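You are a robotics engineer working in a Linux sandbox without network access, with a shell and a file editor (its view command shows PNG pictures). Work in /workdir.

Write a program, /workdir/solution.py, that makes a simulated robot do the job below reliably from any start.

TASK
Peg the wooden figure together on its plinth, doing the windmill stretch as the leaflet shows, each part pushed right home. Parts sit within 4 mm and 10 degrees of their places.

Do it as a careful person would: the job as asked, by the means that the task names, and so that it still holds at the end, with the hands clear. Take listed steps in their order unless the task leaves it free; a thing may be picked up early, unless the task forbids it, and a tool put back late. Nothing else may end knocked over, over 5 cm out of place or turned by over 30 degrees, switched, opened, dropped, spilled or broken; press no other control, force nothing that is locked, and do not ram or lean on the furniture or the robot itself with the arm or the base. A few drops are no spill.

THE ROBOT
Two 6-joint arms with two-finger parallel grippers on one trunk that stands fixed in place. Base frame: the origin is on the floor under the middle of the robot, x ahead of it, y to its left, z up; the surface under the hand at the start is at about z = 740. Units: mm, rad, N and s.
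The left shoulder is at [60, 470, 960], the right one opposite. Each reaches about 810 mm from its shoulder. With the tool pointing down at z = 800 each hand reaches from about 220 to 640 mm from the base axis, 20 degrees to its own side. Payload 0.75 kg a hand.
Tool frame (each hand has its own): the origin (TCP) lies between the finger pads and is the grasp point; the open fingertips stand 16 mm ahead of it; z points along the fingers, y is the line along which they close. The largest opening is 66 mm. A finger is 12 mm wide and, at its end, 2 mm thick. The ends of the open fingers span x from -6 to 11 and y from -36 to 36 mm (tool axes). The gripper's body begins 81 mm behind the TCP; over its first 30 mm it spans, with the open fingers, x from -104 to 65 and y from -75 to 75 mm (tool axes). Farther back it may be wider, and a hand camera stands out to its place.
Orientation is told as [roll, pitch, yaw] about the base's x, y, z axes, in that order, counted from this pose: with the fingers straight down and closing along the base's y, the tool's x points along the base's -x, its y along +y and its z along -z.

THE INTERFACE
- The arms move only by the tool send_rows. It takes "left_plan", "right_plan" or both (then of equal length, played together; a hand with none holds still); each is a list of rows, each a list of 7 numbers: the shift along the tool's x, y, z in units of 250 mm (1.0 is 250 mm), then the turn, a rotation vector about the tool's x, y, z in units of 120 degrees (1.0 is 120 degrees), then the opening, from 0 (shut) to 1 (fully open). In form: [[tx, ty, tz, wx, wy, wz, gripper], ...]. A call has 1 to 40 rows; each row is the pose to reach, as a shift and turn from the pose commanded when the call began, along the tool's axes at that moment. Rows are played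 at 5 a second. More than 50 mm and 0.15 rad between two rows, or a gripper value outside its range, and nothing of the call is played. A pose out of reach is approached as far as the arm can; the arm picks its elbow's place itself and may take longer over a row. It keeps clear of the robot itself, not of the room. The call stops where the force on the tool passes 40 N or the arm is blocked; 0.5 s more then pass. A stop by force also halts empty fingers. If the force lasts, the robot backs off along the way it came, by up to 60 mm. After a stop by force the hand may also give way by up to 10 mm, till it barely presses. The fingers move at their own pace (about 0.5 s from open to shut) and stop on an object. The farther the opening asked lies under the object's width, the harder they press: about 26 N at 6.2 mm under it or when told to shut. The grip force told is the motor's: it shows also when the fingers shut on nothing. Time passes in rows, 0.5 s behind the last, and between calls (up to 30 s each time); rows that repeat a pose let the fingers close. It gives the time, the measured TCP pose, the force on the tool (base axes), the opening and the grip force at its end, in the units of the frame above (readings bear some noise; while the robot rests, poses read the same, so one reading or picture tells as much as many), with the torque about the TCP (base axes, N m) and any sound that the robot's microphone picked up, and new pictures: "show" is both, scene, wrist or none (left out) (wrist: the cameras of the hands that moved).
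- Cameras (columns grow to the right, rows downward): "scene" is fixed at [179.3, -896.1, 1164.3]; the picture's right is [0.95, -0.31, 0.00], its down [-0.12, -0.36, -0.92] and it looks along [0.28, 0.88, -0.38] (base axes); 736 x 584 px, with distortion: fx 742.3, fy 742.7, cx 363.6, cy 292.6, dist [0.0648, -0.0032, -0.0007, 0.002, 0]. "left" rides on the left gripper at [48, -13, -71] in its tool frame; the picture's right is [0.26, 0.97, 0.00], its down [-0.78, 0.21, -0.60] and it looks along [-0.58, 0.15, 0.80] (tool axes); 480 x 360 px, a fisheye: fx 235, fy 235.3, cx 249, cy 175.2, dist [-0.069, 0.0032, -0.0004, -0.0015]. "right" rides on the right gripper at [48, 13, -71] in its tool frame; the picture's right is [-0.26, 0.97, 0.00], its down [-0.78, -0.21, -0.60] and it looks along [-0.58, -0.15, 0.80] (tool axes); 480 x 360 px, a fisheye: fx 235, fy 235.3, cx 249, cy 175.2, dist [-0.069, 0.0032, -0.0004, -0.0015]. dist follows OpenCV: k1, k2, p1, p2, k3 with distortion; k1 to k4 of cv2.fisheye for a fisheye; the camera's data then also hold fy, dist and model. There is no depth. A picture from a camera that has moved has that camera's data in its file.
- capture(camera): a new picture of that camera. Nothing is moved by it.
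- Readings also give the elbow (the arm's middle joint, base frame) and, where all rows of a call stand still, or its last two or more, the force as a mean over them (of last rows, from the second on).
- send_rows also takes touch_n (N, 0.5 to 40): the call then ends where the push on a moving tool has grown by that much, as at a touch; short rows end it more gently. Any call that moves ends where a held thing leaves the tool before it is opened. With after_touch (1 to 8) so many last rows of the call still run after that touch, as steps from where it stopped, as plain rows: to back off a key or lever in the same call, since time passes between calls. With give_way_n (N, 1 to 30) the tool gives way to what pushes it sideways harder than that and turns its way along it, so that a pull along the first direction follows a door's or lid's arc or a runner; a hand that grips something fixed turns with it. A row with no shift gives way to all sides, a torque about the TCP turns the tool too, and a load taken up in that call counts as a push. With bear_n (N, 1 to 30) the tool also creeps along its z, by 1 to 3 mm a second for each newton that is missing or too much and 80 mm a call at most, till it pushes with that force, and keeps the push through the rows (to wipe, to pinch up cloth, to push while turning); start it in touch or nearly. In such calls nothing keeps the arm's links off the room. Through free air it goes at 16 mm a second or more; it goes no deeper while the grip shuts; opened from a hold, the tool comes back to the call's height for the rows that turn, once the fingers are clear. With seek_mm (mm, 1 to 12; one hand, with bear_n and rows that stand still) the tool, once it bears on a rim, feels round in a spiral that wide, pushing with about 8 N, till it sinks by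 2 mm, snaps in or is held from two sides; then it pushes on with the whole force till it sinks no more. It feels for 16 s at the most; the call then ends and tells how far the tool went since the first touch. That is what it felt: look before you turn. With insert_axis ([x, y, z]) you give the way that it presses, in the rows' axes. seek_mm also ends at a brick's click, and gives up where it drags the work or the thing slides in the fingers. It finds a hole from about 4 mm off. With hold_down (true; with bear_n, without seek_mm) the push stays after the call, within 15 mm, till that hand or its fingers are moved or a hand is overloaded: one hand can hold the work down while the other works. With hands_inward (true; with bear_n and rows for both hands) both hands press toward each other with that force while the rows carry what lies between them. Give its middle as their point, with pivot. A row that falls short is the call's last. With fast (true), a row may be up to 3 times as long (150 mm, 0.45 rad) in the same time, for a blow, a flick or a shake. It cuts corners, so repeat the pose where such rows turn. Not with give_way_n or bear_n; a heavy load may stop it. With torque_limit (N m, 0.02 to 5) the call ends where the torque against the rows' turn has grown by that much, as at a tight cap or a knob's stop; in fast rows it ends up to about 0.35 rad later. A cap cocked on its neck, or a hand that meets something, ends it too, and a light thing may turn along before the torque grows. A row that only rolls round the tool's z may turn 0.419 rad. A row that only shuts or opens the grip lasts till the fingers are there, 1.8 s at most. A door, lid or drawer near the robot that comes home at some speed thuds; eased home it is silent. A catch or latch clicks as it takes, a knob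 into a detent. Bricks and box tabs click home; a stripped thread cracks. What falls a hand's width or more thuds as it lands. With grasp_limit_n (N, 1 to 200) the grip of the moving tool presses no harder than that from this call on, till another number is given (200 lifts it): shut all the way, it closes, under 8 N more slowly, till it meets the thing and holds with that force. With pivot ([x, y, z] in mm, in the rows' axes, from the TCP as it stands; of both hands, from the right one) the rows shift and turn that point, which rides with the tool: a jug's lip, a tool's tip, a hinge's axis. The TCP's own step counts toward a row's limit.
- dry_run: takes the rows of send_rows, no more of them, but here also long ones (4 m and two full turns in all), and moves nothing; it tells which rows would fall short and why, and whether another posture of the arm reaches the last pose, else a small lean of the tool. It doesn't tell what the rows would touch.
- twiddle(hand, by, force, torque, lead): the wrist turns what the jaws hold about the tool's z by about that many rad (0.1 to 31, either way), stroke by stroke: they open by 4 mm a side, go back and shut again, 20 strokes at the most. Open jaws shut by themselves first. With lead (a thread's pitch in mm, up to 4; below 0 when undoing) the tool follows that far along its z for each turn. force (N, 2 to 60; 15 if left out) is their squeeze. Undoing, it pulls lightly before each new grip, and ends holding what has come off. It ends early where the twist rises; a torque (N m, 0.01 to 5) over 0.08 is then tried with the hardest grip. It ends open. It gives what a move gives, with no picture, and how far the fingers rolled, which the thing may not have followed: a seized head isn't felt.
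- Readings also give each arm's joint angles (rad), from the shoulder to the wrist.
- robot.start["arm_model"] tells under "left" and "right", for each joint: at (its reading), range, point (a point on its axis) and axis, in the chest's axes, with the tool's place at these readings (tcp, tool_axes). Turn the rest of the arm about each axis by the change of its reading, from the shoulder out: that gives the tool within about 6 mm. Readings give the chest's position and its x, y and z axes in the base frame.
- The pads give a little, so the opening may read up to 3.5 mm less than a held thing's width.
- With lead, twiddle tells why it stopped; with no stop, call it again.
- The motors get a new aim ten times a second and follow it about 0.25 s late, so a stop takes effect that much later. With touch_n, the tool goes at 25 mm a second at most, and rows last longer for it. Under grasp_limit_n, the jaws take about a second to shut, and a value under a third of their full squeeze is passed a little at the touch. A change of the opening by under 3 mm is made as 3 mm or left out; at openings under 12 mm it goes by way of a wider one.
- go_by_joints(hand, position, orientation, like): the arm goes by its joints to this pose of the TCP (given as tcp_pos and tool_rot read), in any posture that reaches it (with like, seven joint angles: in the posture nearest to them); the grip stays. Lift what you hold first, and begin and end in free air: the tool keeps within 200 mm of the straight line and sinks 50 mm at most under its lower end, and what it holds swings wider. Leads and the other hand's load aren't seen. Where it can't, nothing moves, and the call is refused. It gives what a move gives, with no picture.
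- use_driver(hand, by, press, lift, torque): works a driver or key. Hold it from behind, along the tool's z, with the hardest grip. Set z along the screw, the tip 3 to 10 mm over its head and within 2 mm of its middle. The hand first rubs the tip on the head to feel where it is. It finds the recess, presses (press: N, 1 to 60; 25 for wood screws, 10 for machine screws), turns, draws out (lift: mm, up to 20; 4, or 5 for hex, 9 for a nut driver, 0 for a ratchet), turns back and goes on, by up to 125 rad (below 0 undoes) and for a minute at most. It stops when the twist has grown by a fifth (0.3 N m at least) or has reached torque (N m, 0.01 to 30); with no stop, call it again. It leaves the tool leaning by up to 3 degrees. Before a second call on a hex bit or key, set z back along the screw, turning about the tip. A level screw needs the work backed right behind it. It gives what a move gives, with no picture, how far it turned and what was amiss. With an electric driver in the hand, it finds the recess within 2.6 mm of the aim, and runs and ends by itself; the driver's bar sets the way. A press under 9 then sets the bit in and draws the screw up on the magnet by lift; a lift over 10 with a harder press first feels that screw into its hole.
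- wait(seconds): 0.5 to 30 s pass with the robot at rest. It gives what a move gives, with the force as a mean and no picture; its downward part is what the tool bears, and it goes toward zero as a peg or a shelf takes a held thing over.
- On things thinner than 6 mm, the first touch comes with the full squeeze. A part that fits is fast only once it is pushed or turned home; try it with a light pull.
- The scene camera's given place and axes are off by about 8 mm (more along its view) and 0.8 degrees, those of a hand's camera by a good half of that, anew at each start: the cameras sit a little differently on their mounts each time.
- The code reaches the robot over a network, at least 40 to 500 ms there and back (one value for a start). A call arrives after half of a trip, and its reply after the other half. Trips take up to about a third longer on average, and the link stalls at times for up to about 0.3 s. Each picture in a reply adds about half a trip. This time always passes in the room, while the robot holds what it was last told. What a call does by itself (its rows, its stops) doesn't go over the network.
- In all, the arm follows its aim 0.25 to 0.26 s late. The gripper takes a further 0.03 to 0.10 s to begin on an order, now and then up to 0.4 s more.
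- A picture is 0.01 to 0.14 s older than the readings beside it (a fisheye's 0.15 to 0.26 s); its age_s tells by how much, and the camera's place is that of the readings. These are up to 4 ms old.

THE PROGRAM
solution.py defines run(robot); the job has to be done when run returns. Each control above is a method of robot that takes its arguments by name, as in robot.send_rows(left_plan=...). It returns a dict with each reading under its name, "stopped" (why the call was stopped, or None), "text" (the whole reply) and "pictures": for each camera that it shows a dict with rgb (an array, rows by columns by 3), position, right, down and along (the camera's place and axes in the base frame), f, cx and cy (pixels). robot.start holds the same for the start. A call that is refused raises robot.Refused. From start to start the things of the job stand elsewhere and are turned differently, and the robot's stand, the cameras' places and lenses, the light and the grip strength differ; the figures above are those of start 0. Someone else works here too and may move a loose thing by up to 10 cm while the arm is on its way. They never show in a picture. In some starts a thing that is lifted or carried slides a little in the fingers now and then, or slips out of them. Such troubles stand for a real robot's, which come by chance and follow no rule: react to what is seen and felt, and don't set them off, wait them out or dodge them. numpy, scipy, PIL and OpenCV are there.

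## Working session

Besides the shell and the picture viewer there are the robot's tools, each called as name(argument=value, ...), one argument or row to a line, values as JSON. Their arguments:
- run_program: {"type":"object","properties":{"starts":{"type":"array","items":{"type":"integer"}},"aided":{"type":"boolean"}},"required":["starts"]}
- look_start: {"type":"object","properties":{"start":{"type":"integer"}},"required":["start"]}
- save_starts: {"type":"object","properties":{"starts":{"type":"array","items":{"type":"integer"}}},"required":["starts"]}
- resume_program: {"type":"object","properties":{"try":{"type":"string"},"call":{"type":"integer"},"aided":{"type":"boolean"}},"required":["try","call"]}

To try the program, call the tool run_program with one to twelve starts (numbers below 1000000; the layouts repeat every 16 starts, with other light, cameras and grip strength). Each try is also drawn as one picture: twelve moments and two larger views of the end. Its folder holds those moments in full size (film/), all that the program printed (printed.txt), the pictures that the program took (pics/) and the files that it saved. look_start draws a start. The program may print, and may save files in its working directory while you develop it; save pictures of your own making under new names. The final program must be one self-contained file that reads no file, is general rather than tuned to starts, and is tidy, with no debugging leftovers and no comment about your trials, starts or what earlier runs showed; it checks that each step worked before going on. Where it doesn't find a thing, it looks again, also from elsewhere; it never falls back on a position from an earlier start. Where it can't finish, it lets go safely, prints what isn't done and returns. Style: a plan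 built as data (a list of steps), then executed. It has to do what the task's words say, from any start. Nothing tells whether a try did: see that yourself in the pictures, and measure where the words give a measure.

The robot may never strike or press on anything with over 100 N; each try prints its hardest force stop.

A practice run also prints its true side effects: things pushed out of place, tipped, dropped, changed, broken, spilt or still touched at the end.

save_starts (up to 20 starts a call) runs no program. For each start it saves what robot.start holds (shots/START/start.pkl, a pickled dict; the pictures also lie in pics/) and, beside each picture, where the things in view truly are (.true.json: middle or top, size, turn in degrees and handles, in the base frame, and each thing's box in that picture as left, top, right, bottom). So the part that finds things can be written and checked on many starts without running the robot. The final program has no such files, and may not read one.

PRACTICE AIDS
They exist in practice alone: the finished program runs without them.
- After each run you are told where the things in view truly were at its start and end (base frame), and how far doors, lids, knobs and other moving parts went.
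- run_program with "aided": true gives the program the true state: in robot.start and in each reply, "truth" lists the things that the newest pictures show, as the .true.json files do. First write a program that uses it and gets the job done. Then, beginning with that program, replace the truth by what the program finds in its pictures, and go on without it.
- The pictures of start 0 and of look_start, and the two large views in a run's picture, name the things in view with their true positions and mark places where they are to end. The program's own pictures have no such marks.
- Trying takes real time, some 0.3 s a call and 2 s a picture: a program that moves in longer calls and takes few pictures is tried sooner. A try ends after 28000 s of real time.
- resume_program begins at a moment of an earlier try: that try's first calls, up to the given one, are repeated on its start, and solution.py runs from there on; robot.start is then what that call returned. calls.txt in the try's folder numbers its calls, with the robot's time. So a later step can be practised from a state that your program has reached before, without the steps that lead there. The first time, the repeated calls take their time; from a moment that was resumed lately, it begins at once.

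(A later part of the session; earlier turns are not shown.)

```bash
cd /workdir; python3 tools/mont.py view/m.png 2 1.6 0 runs/044_start134/ov/547_0.jpg runs/044_start134/ov/549_0.jpg runs/044_start134/ov/545_0.jpg runs/044_start134/ov/552_0.jpg; cat dev/holds.py dev/room.py
```

```text
from room import *

# ---------------------------------------------------------------- ways to hold the parts

UP = np.array([0, 0, 1.0])
DOWN = np.diag([-1.0, 1, -1])
PAD, SHALLOW, TIP = np.array([[2, 0, 5], [3, 0, 10], [3.6, 0, 12]])
BACK, RISE, SWEEP = 50, 32, 45


class Hold:
    """Where the tool stands in a part's frame, how wide the part is there, and how ill it suits pegging."""

    def __init__(self, at, width, tilt, cost, heading=0, flip=False, pad=PAD, spare=18):
        R = rot_z(np.radians(heading)) @ rot_y(-np.radians(tilt)) @ DOWN @ rot_z(np.pi * flip)
        self.tool, self.width, self.cost = frame(at - R @ pad, R), width, cost
        self.opening = min(FULL_OPENING, width + spare)
        self.risk = 2 * flip + 4 * np.isinf(cost) + (18 - spare) / 2


def holds_at(at, width, tilts, best, extra=0, heading=0, pad=PAD):
    return [Hold(at, width, tilt, extra + abs(tilt - best) / 12 + 3 * flip, heading, flip, pad)
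            for tilt in tilts for flip in (False, True)]


def holds_by_peg(height, headings=(0,), tilts=(10, 30, 45, 60)):
    """Holds with the fingertips on the peg that a part has on top: good for carrying only."""
    return [Hold((0, 0, height + 8.2), 8, tilt, np.inf, heading, pad=TIP) for tilt in tilts for heading in headings]


def holds_of_trunk(tilts, height):
    """The trunk widens toward its weight, so the fingertips' leading corners go as far along it as they open."""
    return [Hold((33, 0, height), 64.7, tilt, abs(tilt - 30) / 12 + 3 * flip, 0, flip,
                 np.array([8.8 if flip == (tilt < 90) else -1.6, 0, 16])) for tilt in tilts for flip in (False, True)]


HOLDS = {
    'shoe': holds_at((-2, 0, 16.5), 29, range(-45, 46, 15), 35) + holds_by_peg(24, range(0, 360, 20)),
    'shin': holds_at((0, 0, 46), 31, range(0, 121, 15), 45) + holds_by_peg(66),
    'thigh': holds_at((0, 0, 48), 40, range(0, 121, 15), 45) + holds_by_peg(70),
    'hip block': holds_at((0, 0, 19), 46, range(0, 51, 10), 30, heading=90) + holds_by_peg(34, range(0, 180, 20)),
    'pegged arm': (holds_at((0, 0, 66), 22, range(45, 106, 15), 60) + holds_at((0, 0, 114), 26, range(15, 76, 15), 60, 3)
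                   + holds_at((0, 0, 66), 22, range(45, 106, 15), 60, 2, pad=SHALLOW)),
    'trunk': holds_of_trunk(range(15, 56, 10), 50),
    'wristband arm': (holds_at((0, 0, 62), 22, range(45, 106, 15), 60)
                      + holds_at((0, 0, 62), 22, range(45, 106, 15), 60, 2, pad=SHALLOW)),
    'head': holds_at((0, 0, 26), 42, range(0, 106, 15), 30),
}


def holds_across(kind, heights):
    """Shallow holds across a round part that lies."""
    loft = SHAPES[kind].lofts[0]
    widths = 2 * np.interp(heights, loft.levels, loft.outlines[:, 0, 0])
    kinds = [(range(45, 151, 15), 0, SHALLOW, 18), (range(45, 151, 8), 0, TIP, 12), (range(49, 151, 8), 5, TIP, 12)]
    return [Hold((0, 0, z), width, tilt, np.inf, heading, False, pad, spare)
            for z, width in zip(heights, widths) for tilts, heading, pad, spare in kinds for tilt in tilts]


def holds_on_faces(at, width, pointing):
    """Holds with the fingertips on the underside and the top of a part that lies on its side."""
    holds = [Hold((0, 0, 0), width, tilt, np.inf, 0, flip, TIP) for tilt in range(-45, 46, 15) for flip in (False, True)]
    for hold in holds:
        hold.tool = frame(at, rot_z(np.radians(pointing - 90)) @ rot_x(np.pi / 2)) @ hold.tool
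    return holds


# Further holds, which only serve to pick up a part that has fallen.
AROUND = range(0, 360, 15)
RIGHTING_HOLDS = {
    'shoe': (holds_at((-2, 0, 10), 30, range(60, 301, 20), 0, pad=SHALLOW) + holds_by_peg(24, AROUND, (75, 90, 105, 120))
             + holds_on_faces((0, 9.5, 12), 24, -90) + holds_on_faces((0, -9.5, 12), 24, 90)),
    'shin': holds_across('shin', (8, 30, 46, 60)),
    'thigh': holds_across('thigh', (10, 28, 46, 62)),
    'hip block': (holds_at((0, 0, 12), 45, range(60, 181, 15), 0, heading=90, pad=SHALLOW)
                  + holds_at((0, 0, 12), 45, range(105, 166, 15), 0, heading=-90, pad=SHALLOW)
                  + holds_by_peg(34, AROUND[:12], (75, 90, 105))
                  + [hold for y in (-16, 16) for side in (-1, 1) for hold in holds_on_faces((10 * side, y, 17), 34, 90 + 90 * side)]),
    'pegged arm': holds_across('pegged arm', (8, 36, 66, 92, 120)),
    'trunk': holds_by_peg(106, AROUND, (30, 50, 70, 90)) + holds_of_trunk(range(70, 171, 10), 76),
    'wristband arm': holds_across('wristband arm', (14, 38, 62, 90, 109)),
    'head': holds_across('head', (22,)),
}
RESTS = {kind: frame([0, 0, 7.45], rot_y(np.radians(28.85))) if kind == 'trunk' else np.eye(4) for kind in HOLDS}
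SPINS = {kind: frame(R=rot_z(np.arange(count) * 2 * np.pi / count))
         for kind in HOLDS for count in [36 if kind in ROUND else 2 if kind == 'hip block' else 1]}


def reach_costs(arm, kind, tools, way, daring=0):
    """The postures for coming, holding and lifting at each of these tool frames, and how awkward they are."""
    shifts = [np.zeros(3), -tools[..., :3, 2] * BACK, way * RISE]
    q = arm.joints_for(np.stack([shifted(tools, shift) for shift in shifts], -3))
    margin, toil = joint_margin(q).min(-1), overload(q[..., 2, :], kind)
    costs = 20 * np.maximum(0, 0.3 - margin) + 0.5 * np.abs(q[..., 0, 3]) + 0.2 * np.abs(q[..., 0, 5]) + 10 * toil * (1 + toil / 2)
    return q, np.where((margin > -0.08 * daring) & (np.ptp(q, axis=-2).max(-1) < 0.8), costs, np.inf)


def stance(world, things, arm, kind, tools, opening, way, daring=0):
    """The cost and the index of the best of these tool frames for taking or leaving a part among the things.

    With daring, up to 1, it may do with less room and go nearer to the ends of the arm's reach.
    """
    q, costs = reach_costs(arm, kind, tools, way, daring)
    best, least = (np.inf, None), 2 - 5 * daring
    for i in np.argsort(costs):
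        if costs[i] >= best[0]:
            break
        points, radii = arm.balls(np.concatenate([q[i], (q[i, :1] + q[i, 1:]) / 2]), opening)
        palm, fingers = radii > 0, points[:, radii == 0]
        room = room_for(world, things, points[:, palm], radii[palm]).min() - 3
        if room > least and room_for(world, things, fingers, 0).min() > least:
            room = min(room, room_for(world, things, fingers + 7 * UP, 0).min() + 3)
            best = min(best, (costs[i] + 10 * (max(0, 15 - room) / 12) ** 2, i), key=lambda found: found[0])
    return best


def free_rests(world, things, kind, rest):
    """Poses in which such a part can rest like this on the board among the things, and how hemmed in it is there."""
    rest = shifted(rest, -carry(rest, SHAPES[kind].centre) * (1, 1, 0))
    turns = np.radians(np.arange(0, 360 / len(SPINS[kind]) if rest[2, 2] > 0.99 else 360, 20))
    spots = np.stack(np.meshgrid(np.arange(-125, 180, 20), np.arange(-280, 281, 20), 0), -1).reshape(-1, 1, 3)
    places = (frame(spots, rot_z(turns)) @ rest).reshape(-1, 4, 4)
    foot = thinned(SKINS[kind][carry(rest, SKINS[kind])[:, 2] < 9], 8)
    low = carry(places, foot)[..., :2]
    inside = (BOARD_HALF - np.abs(low - BOARD_MIDDLE)).min((1, 2)) > 5
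    off_stubs = SHAPES[kind].distance(carry(inverse(places), np.c_[STUBS, np.full(len(STUBS), 5)])).min(1) > 10
    poses = world.board.pose @ places[inside & off_stubs]
    skin, others = thinned(SKINS[kind], 14), [thing for thing in things if thing is not world.board]
    room = np.concatenate([np.minimum(room_from(things, carry(shifted(some, 12 * UP), skin), 0), room_from(others, carry(some, foot), 0))
                           for some in np.array_split(poses, 40)])
    return poses[room > 8], np.maximum(0, 16 - room[room > 8]) / 3


def falling_risk(world, things, points, radius):
    """How likely a part of this size that tips over at each of these points is to hit something or leave the board."""
    edge = (BOARD_HALF - np.abs(carry(inverse(world.board.pose), points)[:, :2] - BOARD_MIDDLE)).min(1)
    others = np.concatenate([carry(thing.pose, thinned(SKINS[thing.kind], 20)) for thing in things if thing is not world.board])
    return np.maximum(0, 40 + radius - np.minimum(edge, cdist(points[:, :2], others[:, :2]).min(1))) / 5


class Leg:
    """One carry: this arm takes the part by this hold to its seat if final, and else to the rest or any free spot."""

    def __init__(self, part, arm, hold, spin, rest=None, final=False):
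        self.part, self.arm, self.hold, self.spin, self.rest, self.final = part, arm, hold, spin, rest, final


def plan_hold(world, part, things, holds, rate, daring=0):
    """The best way to take the part where it is, by one of these holds as rate() prices them, if there is one."""
    best, spins = (np.inf, None), SPINS[part.kind]
    for hold in sorted(holds, key=rate):
        for arm in world.arms.values():
            extra = rate(hold) + 6 * world.failed_grips.count((arm, hold))
            if extra < best[0]:
                tools, way = part.pose @ spins @ hold.tool, UP * (part.carrier is world.board)
                cost, i = stance(world, things, arm, part.kind, tools, hold.opening, way, daring)
                if cost + extra < best[0]:
                    best = cost + extra, Leg(part, arm, hold, spins[i])
    return best[1]


def plan_righting(world, part, things, daring=0):
    """A way to take a fallen part so that the hand can turn it as nearly upright as may be, if there is one."""
    def rate(hold):
        return 8 * max(0.9, slant(-(RESTS[part.kind] @ hold.tool)[:3, 2])) + hold.risk / 2

    fallen = slant(part.pose[:3, 2]) > 0.65
    return plan_hold(world, part, things, HOLDS[part.kind] + RIGHTING_HOLDS[part.kind], rate, daring) if fallen else None


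class Shove:
    """A sweep of this arm's shut fingers from a tool frame, given in the part's frame, along a shift."""

    def __init__(self, part, arm, tool, shift):
        self.part, self.arm, self.tool, self.shift = part, arm, tool, shift


def plan_shove(world, part, things):
    """A way to shove a part that cannot be taken toward the robot and away from the things, if there is one."""
    rng, skin, count = world.rng, carry(part.pose, SKINS[part.kind]), 300
    ways = rot_z(rng.uniform(0, 2 * np.pi, count))[:, :, 0]
    rooms = room_from(things, skin + ways[:, None, None] * np.linspace(0, SWEEP, 5)[:, None, None] + 5 * UP, 0)
    after = carry(inverse(world.board.pose), part.middle + SWEEP * ways)[:, :2]
    others = np.concatenate([carry(thing.pose, SKINS[thing.kind]) for thing in things if thing is not world.board])
    gains = (np.minimum(cdist(part.middle + SWEEP * ways, others).min(1), 90) - SWEEP * ways[:, 0] + rng.normal(0, 8, count)
             - 3 * np.maximum(0, np.abs(after - BOARD_MIDDLE) - BOARD_HALF + 40).sum(1))
    for i in sorted(np.flatnonzero(rooms.min(1) > min(rooms[0, 0], 2) - 1), key=lambda i: -gains[i]):
        for arm in list(world.arms.values()) * 6:
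            x, y, _ = part.middle - arm.shoulder
            R = rot_z(np.arctan2(y, x) + rng.normal(0, 0.5)) @ rot_y(-rng.uniform(0, 1.1)) @ DOWN @ rot_z(rng.normal(0, 0.7))
            spot = (part.middle + skin[rng.integers(len(skin))]) / 2
            tools = frame(spot - R @ (4, 0, 16) - ways[i] * np.arange(0, 70, 3)[:, None], R)
            fingers = carry(tools, hand_balls(0)[len(PALM):, :3])
            tool = tools[np.argmax(room_from([part], fingers, 0) > 5)]
            q = arm.joints_for(shifted(tool, np.r_[-BACK * R[:, 2:].T, -20 * R[:, 2:].T, np.outer((0, 0.5, 1), ways[i] * SWEEP)]))
            if joint_margin(q).min() > 0.02 and np.ptp(q, axis=0).max() < 0.8:
                points, radii = arm.balls(q, 0)
                if min(room_for(world, things, points, radii).min(), room_from([part], points[:3], radii).min()) > 3:
                    return Shove(part, arm, inverse(part.pose) @ tool, ways[i] * SWEEP)
    return None


def plan_carry(world, part, seat, now, later=None, avoid=()):
    """The cost and the legs of the best way to bring the part to its seat.

    It is taken from among the things of now. With later, it is first put by, away from the points to avoid,
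    to be fetched from among those things.
    """
    grips = [(arm, hold) for arm in world.arms.values() for hold in HOLDS[part.kind]]
    around = now if later is None else now + [thing for thing in later if thing not in now]
    rests, hemmed = free_rests(world, around, part.kind, RESTS[part.kind])
    poses = np.concatenate([[part.pose, seat], rests])
    ways = np.array([UP, seat[:3, 2]] + [UP] * len(rests))
    spins = SPINS[part.kind]
    costs = np.array([reach_costs(arm, part.kind, poses[:, None] @ spins @ hold.tool, ways[:, None])[1].min(1)
                      for arm, hold in grips])
    extras = np.zeros_like(costs) + [[hold.risk / 2] for _, hold in grips]
    extras[:, 0] += [6 * world.failed_grips.count(grip) for grip in grips]
    extras[:, 1] += [hold.cost for _, hold in grips]
    extras[:, 2:] += 5 + hemmed + np.maximum(0, 150 - cdist(rests[:, :3, 3], np.reshape(avoid, (-1, 3)))).sum(1) / 3
    chosen = {}
    for _ in range(1500):
        total, path = cheapest(costs + extras, later is not None)
        if np.isinf(total):
            break
        unchecked = [edge for edge in path[:1] + path[::-1] if edge not in chosen]
        if not unchecked:
            return total, [Leg(part, *grips[grip], spins[chosen[grip, start]], poses[end], end == 1)
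                           for (grip, start), (_, end) in zip(path[::2], path[1::2])]
        for grip, at in unchecked:
            arm, hold = grips[grip]
            things = now if at == 0 else around if at > 1 else later or now
            tools = poses[at] @ spins @ hold.tool
            costs[grip, at], chosen[grip, at] = stance(world, things, arm, part.kind, tools, hold.opening, ways[at])
            if np.isinf(costs[grip, at]):
                break
    return np.inf, []


def cheapest(costs, by_a_rest):
    """The best path of (grip, pose) pairs from pose 0 to pose 1, through up to two of the other poses."""
    taken, history, best = costs[:, 0], [], (np.inf, [])
    for legs in range(1, 4 if costs.shape[1] > 2 else 2):
        if legs > 1:
            left = taken[:, None] + costs[:, 2:]
            again = left.min(0) + costs[:, 2:]
            history.append((left, again))
            taken = again.min(1)
        grip = np.argmin(taken + costs[:, 1])
        total, path = taken[grip] + costs[grip, 1], [(grip, 1)]
        for left, again in reversed(history):
            rest = np.argmin(again[grip])
            path = [(np.argmin(left[:, rest]), rest + 2), (grip, rest + 2)] + path
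            grip = path[0][0]
        if total < best[0] and (legs > 1 or not by_a_rest):
            best = total, [(grip, 0)] + path
    return best
from world import *

# ---------------------------------------------------------------- keeping clear

ROOMY, CRUISE, INSET, STAND_FRONT = 22, 168, 80, 190
SKINS = {kind: thinned(shape.points, 7) for kind, shape in SHAPES.items() if kind != 'board'}


def surroundings(world, points, slim):
    """Distance from the table, the leaflets behind the board, the things beside it and the robot's stand."""
    x, y, z = np.moveaxis(carry(inverse(world.board.pose), points), -1, 0)
    over_board = (np.abs(x - BOARD_MIDDLE[0]) < BOARD_HALF[0] + 3) & (np.abs(y - BOARD_MIDDLE[1]) < BOARD_HALF[1] + 3)
    ground = np.where(over_board, z, z + BOARD_THICKNESS)
    leaflets = 0.87 * (215 + 60 * slim + 0.55 * z - x)
    beside = np.maximum(y + 345 + 60 * slim, z - 45)
    stand = np.maximum(points[..., 0] - STAND_FRONT, points[..., 2] - 840)
    return np.minimum(np.minimum(ground, leaflets), np.minimum(beside, stand))


def room_from(things, points, radii):
    """The least distance of each set of balls from these things."""
    room = np.full(points.shape[:-1], ROOMY + 5.0)
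    for thing in things:
        local = carry(inverse(thing.pose), points)
        near = np.maximum(thing.shape.low - local, local - thing.shape.high).max(-1) - radii < ROOMY + 5
        if near.any():
            room[near] = np.minimum(room[near], thing.shape.distance(local[near]) - np.broadcast_to(radii, near.shape)[near])
    return room.min(-1)


def room_for(world, things, points, radii):
    return np.minimum((surroundings(world, points, radii == 0) - radii).min(-1), room_from(things, points, radii))


def standing(world, *but):
    """The things that no hand holds."""
    return [thing for thing in world.things if thing not in but and not isinstance(thing.carrier, Arm)]


def room_between(points, radii, others, other_radii):
    big, other_big = radii > 0, other_radii > 0
    others = np.concatenate([others[other_big], thinned(others[~other_big], 25)])
    other_radii = np.r_[other_radii[other_big], np.full(len(others) - other_big.sum(), 14)]
    keep = big | (np.arange(len(radii)) % 4 == 0)
    far = cdist(points[:, keep].reshape(-1, 3), others) - other_radii
    return (far.min(1).reshape(len(points), -1) - radii[keep]).min(1)


def with_load(arm, q, opening, load):
    points, radii = arm.balls(q, opening)
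    if load is not None:
        kind, grip = load
        points = np.concatenate([points, carry(arm.pose_at(q) @ grip, SKINS[kind])], 1)
        radii = np.r_[radii, np.zeros(len(SKINS[kind]))]
    return points, radii


def kind_held(arm):
    return None if arm.held is None else arm.held.kind


def load_of(arm):
    return None if arm.held is None else (arm.held.kind, arm.held.place)


def room_of(world, arm, q):
    """The room that the arm and its load have in each posture, the other arm standing as it does."""
    other = world.other(arm)
    points, radii = with_load(arm, q, arm.opening, load_of(arm))
    others, other_radii = with_load(other, other.q[None], other.opening, load_of(other))
    return np.minimum(room_for(world, standing(world), points, radii), room_between(points, radii, others[0], other_radii) - 15)


# ---------------------------------------------------------------- routes

JOINT_REACH = np.array([600, 600, 450, 200, 230, 110])


def way_length(a, b):
    return np.linalg.norm((b - a) * JOINT_REACH, axis=-1)


def inward(world, points):
    """The level shifts that bring these points over the inner part of the board, where what falls stays on the table."""
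    local = carry(inverse(world.board.pose), points)[..., :2] - BOARD_MIDDLE
    return (np.clip(local, INSET - BOARD_HALF, BOARD_HALF - INSET) - local) @ world.board.pose[:3, :2].T


def overhang(world, arm, q):
    """How far the hand's load is beyond the place from which it would still fall on the board."""
    outside = np.linalg.norm(inward(world, arm.pose_at(q)[..., :3, 3]), axis=-1) - INSET + 30
    return np.maximum(0, outside) * (arm.held is not None)


def ways_out(world, arm, q):
    """Postures with the tool drawn up and back from where q has it, and, with a load, in over the board."""
    tool = arm.pose_at(q)
    shifts = [np.array([0, 0, up]) - back * tool[:3, 2] for back in (0, 50, 110) for up in (0, 50, 95, 140, 200)]
    shift = inward(world, tool[:3, 3])
    if arm.held is not None and shift.any():
        shifts += [np.array([0, 0, up]) + share * shift for share in (0.5, 1) for up in (0, 25, 50, 95, 140)]
    return [way for way in arm.joints_for(shifted(tool, np.array(shifts[1:]))) if joint_margin(way) > -0.05]


def tucked(world, arm, q):
    """Roomy postures with the shoulder angle of q: some close by, and some in which the shoulder can lift."""
    sizes = world.rng.uniform(0.2, 1, (1500, 1)) * (0.25, 0, 0.3, 0.9, 0.8, 0.4)
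    near = np.clip(q + world.rng.normal(size=sizes.shape) * sizes, JOINT_LOW, JOINT_HIGH)
    near[:, 1], postures = q[1], []
    costs = way_length(near, q) + 15 * overhang(world, arm, near)
    for weight in (0, 4000):
        best = near[np.argsort(costs + weight * overload(near, kind_held(arm)))[:200:2]]
        postures.extend(best[room_of(world, arm, best) > ROOMY][::2][:10])
    return postures


def way_costs(world, arm, postures, strain):
    """The cost of going straight from each posture to each other one, the shoulder lifting no more overload than strain."""
    def awkwardness(q):
        at = arm.pose_at(q)[..., :3, 3]
        height = at[..., 2] - hang - world.board.pose[2, 3]
        exposure = np.maximum(0, height - CRUISE) / 30 + np.linalg.norm(inward(world, at), axis=-1) * np.abs(height + 20) / 300
        if kind_held(arm) == 'trunk':
            exposure += 6 * np.maximum(0, 0.7 - (arm.pose_at(q) @ arm.held.place)[..., 2, 2])
        return np.maximum(0, CRUISE - height) / 20 + exposure * (arm.held is not None) + overhang(world, arm, q) / 3

    hang = 0 if arm.held is None else arm.pose[2, 3] - carry(arm.held.pose, SKINS[arm.held.kind])[:, 2].min()
    a, b = np.broadcast_arrays(postures[:, None], postures)
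    ends = awkwardness(postures)
    awkward = (ends[:, None] + ends + 4 * awkwardness((a + b) / 2)) / 6
    toil = np.max([overload(q, kind_held(arm)) for q in (a, (a + b) / 2, b)], 0) * ((a - b)[..., 1] > 0.01)
    return np.where(toil > strain, np.inf, way_length(a, b) * (1 + awkward) + 20000 * toil + 60)


def route(world, arm, goal):
    """Corners of a clear joint path to the goal: above the parts, tight only near its ends, and easy on the shoulder."""
    start, rng = arm.q, world.rng
    at_start, at_goal = room_of(world, arm, np.array([start, goal]))

    def is_clear(a, b):
        q = np.linspace(a, b, int(way_length(a, b) / 14) + 2)
        needed = np.minimum(at_start + 0.15 * way_length(q, start), at_goal + 0.15 * way_length(q, goal)) - 3
        needed = np.minimum(needed, ROOMY)
        return all((room_of(world, arm, q[i::3]) >= needed[i::3]).all() for i in range(min(3, len(q))))

    nodes, clear, blocked = [start, goal, *ways_out(world, arm, start), *ways_out(world, arm, goal)], set(), set()
    for extra, strain in ((0, 0.2), (20, 0.2), (20, 0.25), (40, 0.4), (80, 0.6), (100, np.inf)):
        for end in (start, goal):
            if overload(end, kind_held(arm)) > 0:
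                nodes.extend(tucked(world, arm, end))
        if extra:
            centres = np.linspace(start, goal, 5)[rng.integers(5, size=extra * 2)] - (0, 0.35, 0, 0, 0, 0)
            fresh = np.clip(centres + rng.normal(size=centres.shape) * (0.3, 0.35, 0.4, 0.4, 0.4, 0.4), JOINT_LOW, JOINT_HIGH)
            nodes.extend(fresh[room_of(world, arm, fresh) > ROOMY][:extra])
        postures = np.array(nodes)
        costs = way_costs(world, arm, postures, strain)
        for _ in range(100 + 6 * extra):
            for pair in blocked:
                costs[pair] = costs[pair[::-1]] = np.inf
            far, before = dijkstra(costs.T, indices=1, return_predecessors=True)
            if np.isinf(far[0]):
                break
            order = [0]
            while order[-1] != 1:
                order.append(before[order[-1]])
            for pair in zip(order[:-1], order[1:]):
                if pair not in clear and not is_clear(*postures[list(pair)]):
                    blocked.add(pair)
                    break
                clear.add(pair)
            else:
                return postures[order[1:]]
    raise Trouble(f'there is no clear way for the {arm.hand} arm')


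def travel(world, arm, goal):
    world.move(arm, route(world, arm, goal), 26 if arm.held else 36, rest=2, corners=True)
```

View /workdir/view/m.png

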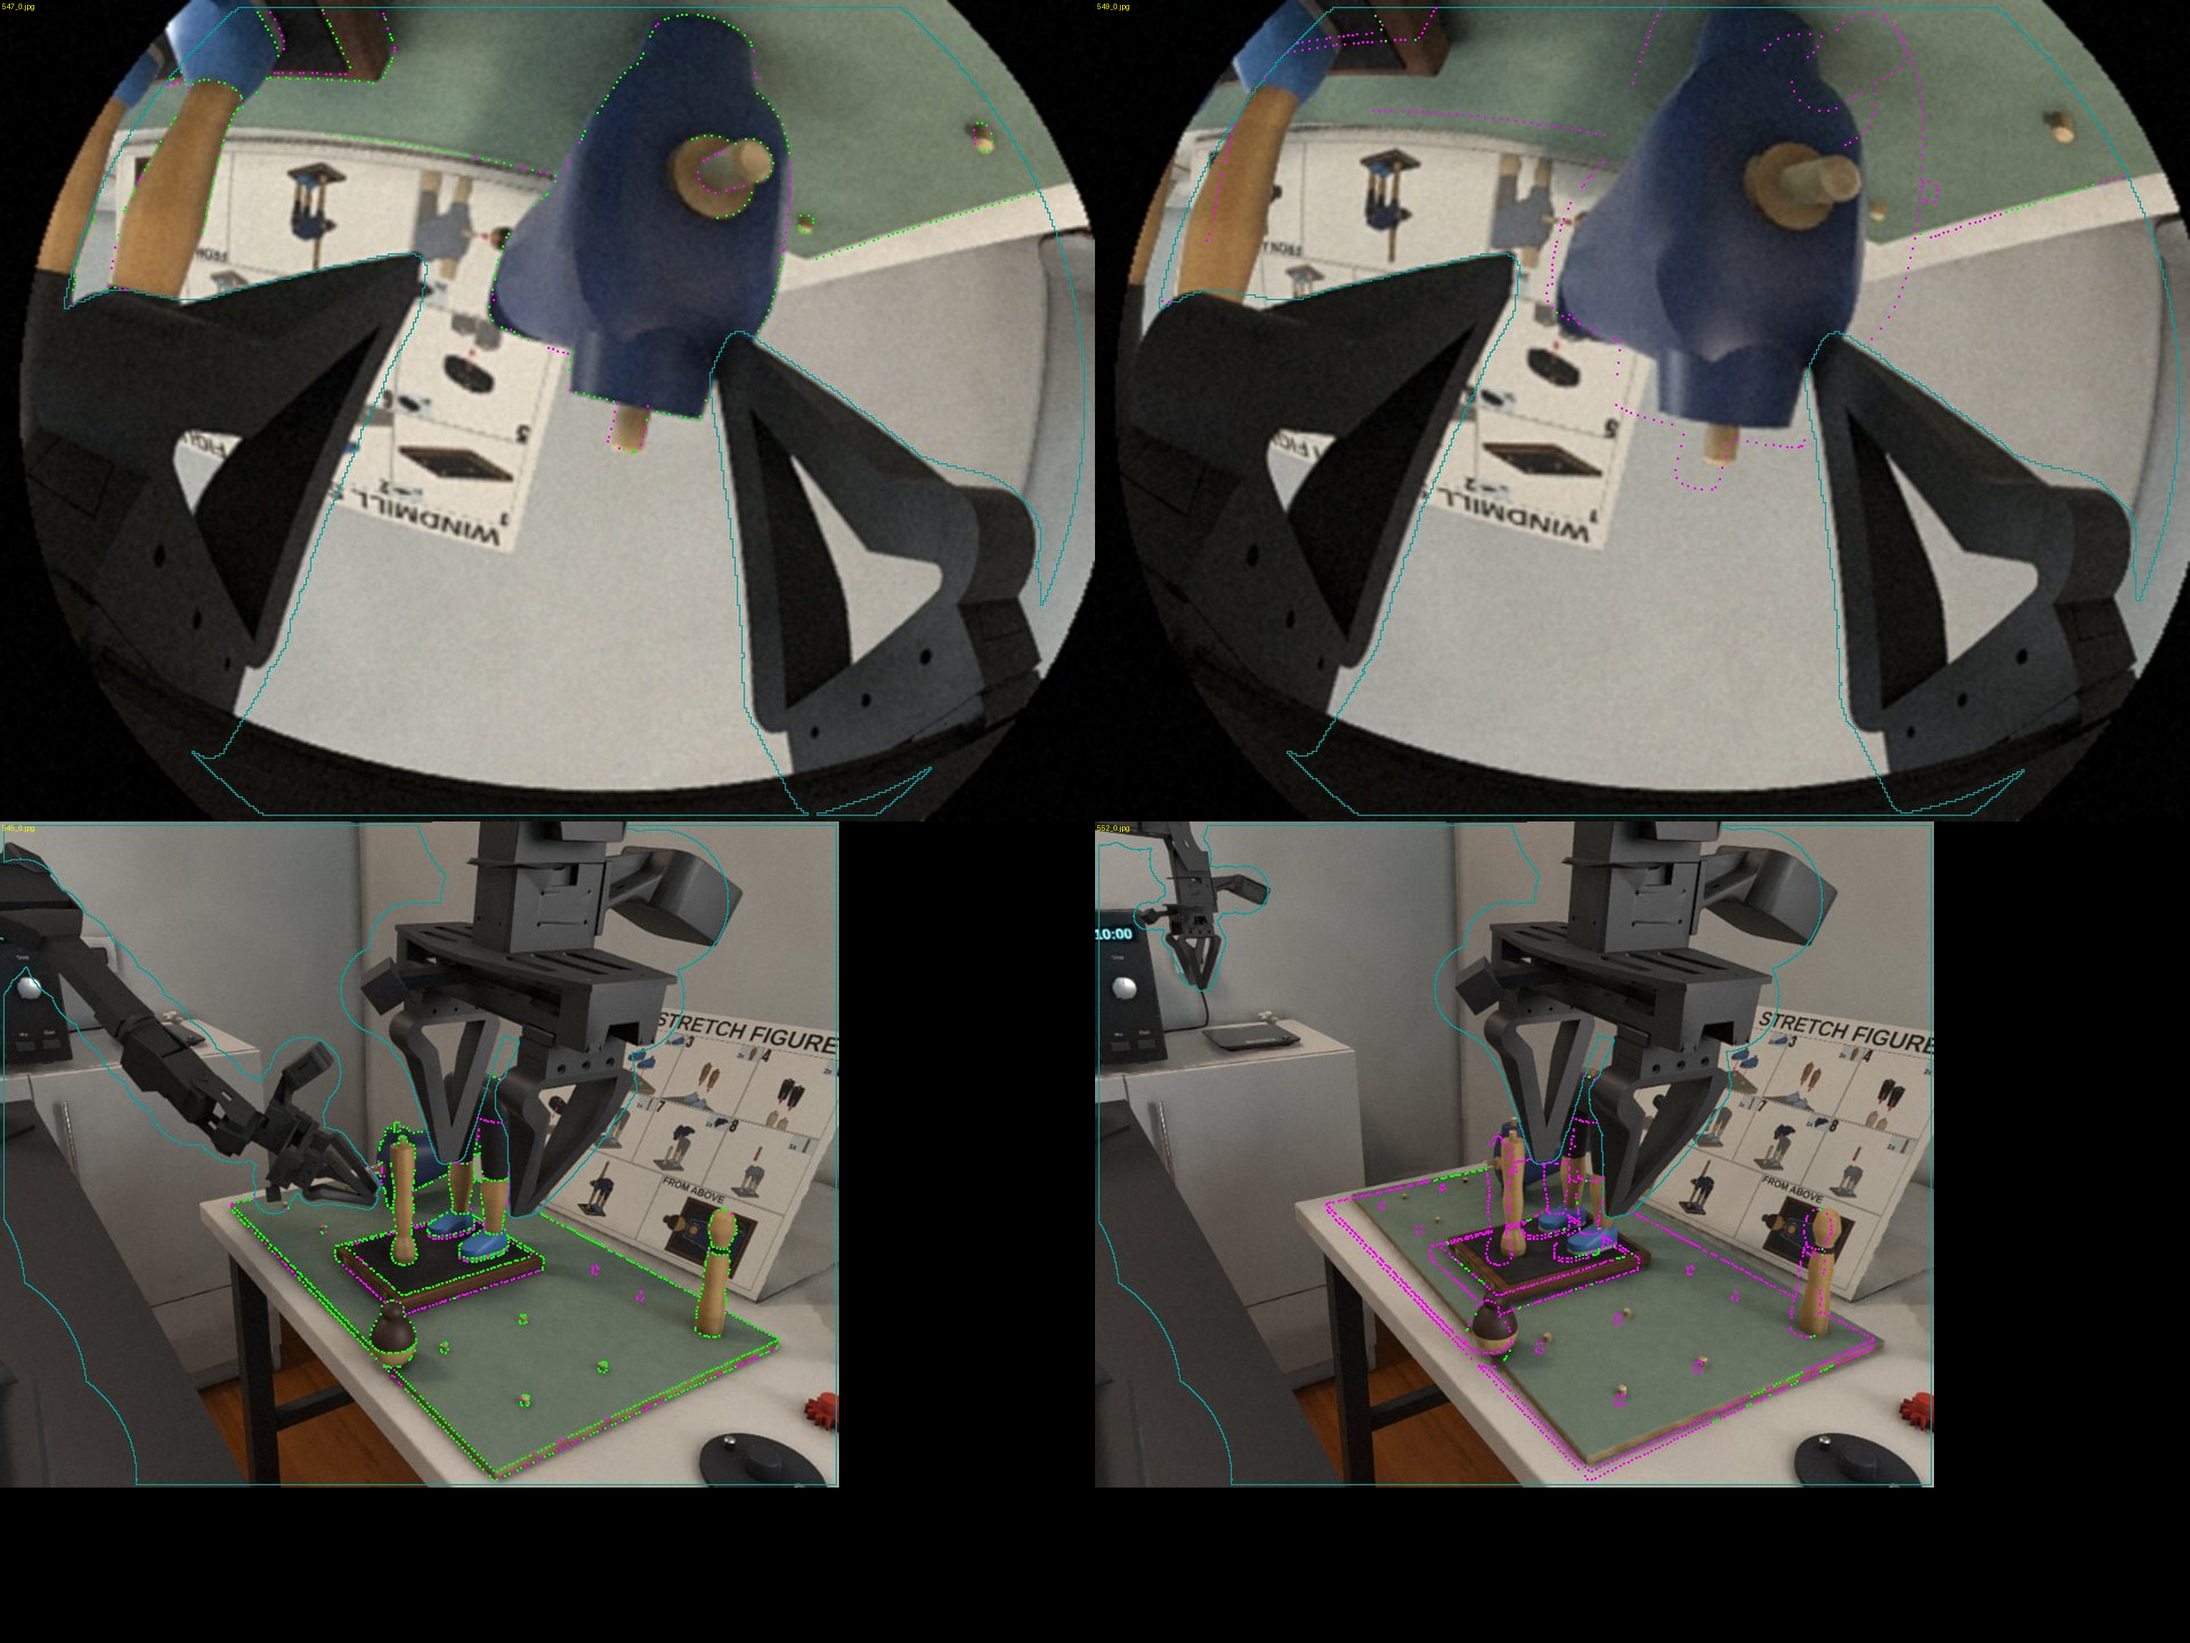

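```bash
cd /workdir; grep -E "==|TROUBLE|PUSH|PUT AWAY|REFIT|RECONS|STOP" runs/044_start140/notes.txt | cut -c1-150; grep -c LOWER runs/044_start1*/notes.txt
```

```text
[25] == take shoe right tilt 15  at (-3, 0, 13) t=82 -> [ 384.6 -284.2  748.5]
[58] == take shoe right tilt 45  at (1, 0, 14) t=166 -> seat
[91]    PUSH True
[96] == take shoe right tilt 30  at (0, 0, 36) t=231 -> [ 545.5 -341.   748. ]
[127] == take shoe right tilt 45  at (1, 0, 14) t=282 -> seat
[167]    PUSH True
[172] == take shin right tilt 45  at (3, 0, 43) t=348 -> seat
[207]    PUSH True
[212] == take shin left tilt 15  at (1, 0, 42) t=410 -> [351.8  86.2 748. ]
[249] == take shin right tilt 30  at (2, 0, 43) t=470 -> seat
[286]    PUSH True
[291] == take thigh right tilt 45  at (3, 0, 45) t=536 -> seat
[321]    REFIT 0.79
[338]    PUSH True
[343] == take thigh left tilt 45  at (-1, 0, 81) t=617 -> [331.7  86.6 748.2]
[375] == take thigh right tilt 30  at (2, 0, 45) t=674 -> seat
[414]    PUSH True
[419] == take hip block right tilt 30  at (0, 0, 46) t=743 -> [ 414.3 -272.5  748.2]
[434]    STOP stopped in row 39 (right hand): the held thing left the tool; the commanded pose is now the measured one
[434] TROUBLE the right arm stopped: stopped in row 39 (right hand): the held thing left the tool; the commanded pose is now the measured one
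[438] == take hip block right tilt 40  at (0, 3, 16) t=786 -> seat
[473]    PUSH True
[484]    REFIT 0.37
[484]    REFIT 0.55
[484]    REFIT 0.76
[484]    REFIT 0.68
[484]    REFIT 0.71
[484]    REFIT 0.65
[484]    REFIT 0.60
[484] == take pegged arm left tilt 45  at (3, 0, 63) t=866 -> seat
[526]    PUSH True
[531] == take trunk left tilt 15  at (28, 0, 56) t=936 -> [332.7  25.7 755.6]
[576] == take trunk right tilt 55  at (25, 0, 51) t=1017 -> seat
[614]    PUSH True
[622] == take wristband arm right tilt 60  at (3, 0, 60) t=1098 -> seat
[665]    PUSH True
[670] == take head left tilt 30  at (2, 0, 23) t=1167 -> seat
[971]    REFIT 0.47
[971]    REFIT 0.52
[971]    REFIT 0.68
[971]    REFIT 0.55
[971]    REFIT 0.64
[971]    REFIT 0.66
[971]    REFIT 0.32
[971]    REFIT 0.85
[971]    REFIT 0.77
[971]    REFIT 0.89
[971]    REFIT 0.81
runs/044_start128/notes.txt:25
runs/044_start129/notes.txt:25
runs/044_start131/notes.txt:26
runs/044_start133/notes.txt:28
runs/044_start134/notes.txt:30
runs/044_start135/notes.txt:30
runs/044_start137/notes.txt:37
runs/044_start139/notes.txt:23
runs/044_start140/notes.txt:26
runs/044_start142/notes.txt:28
```

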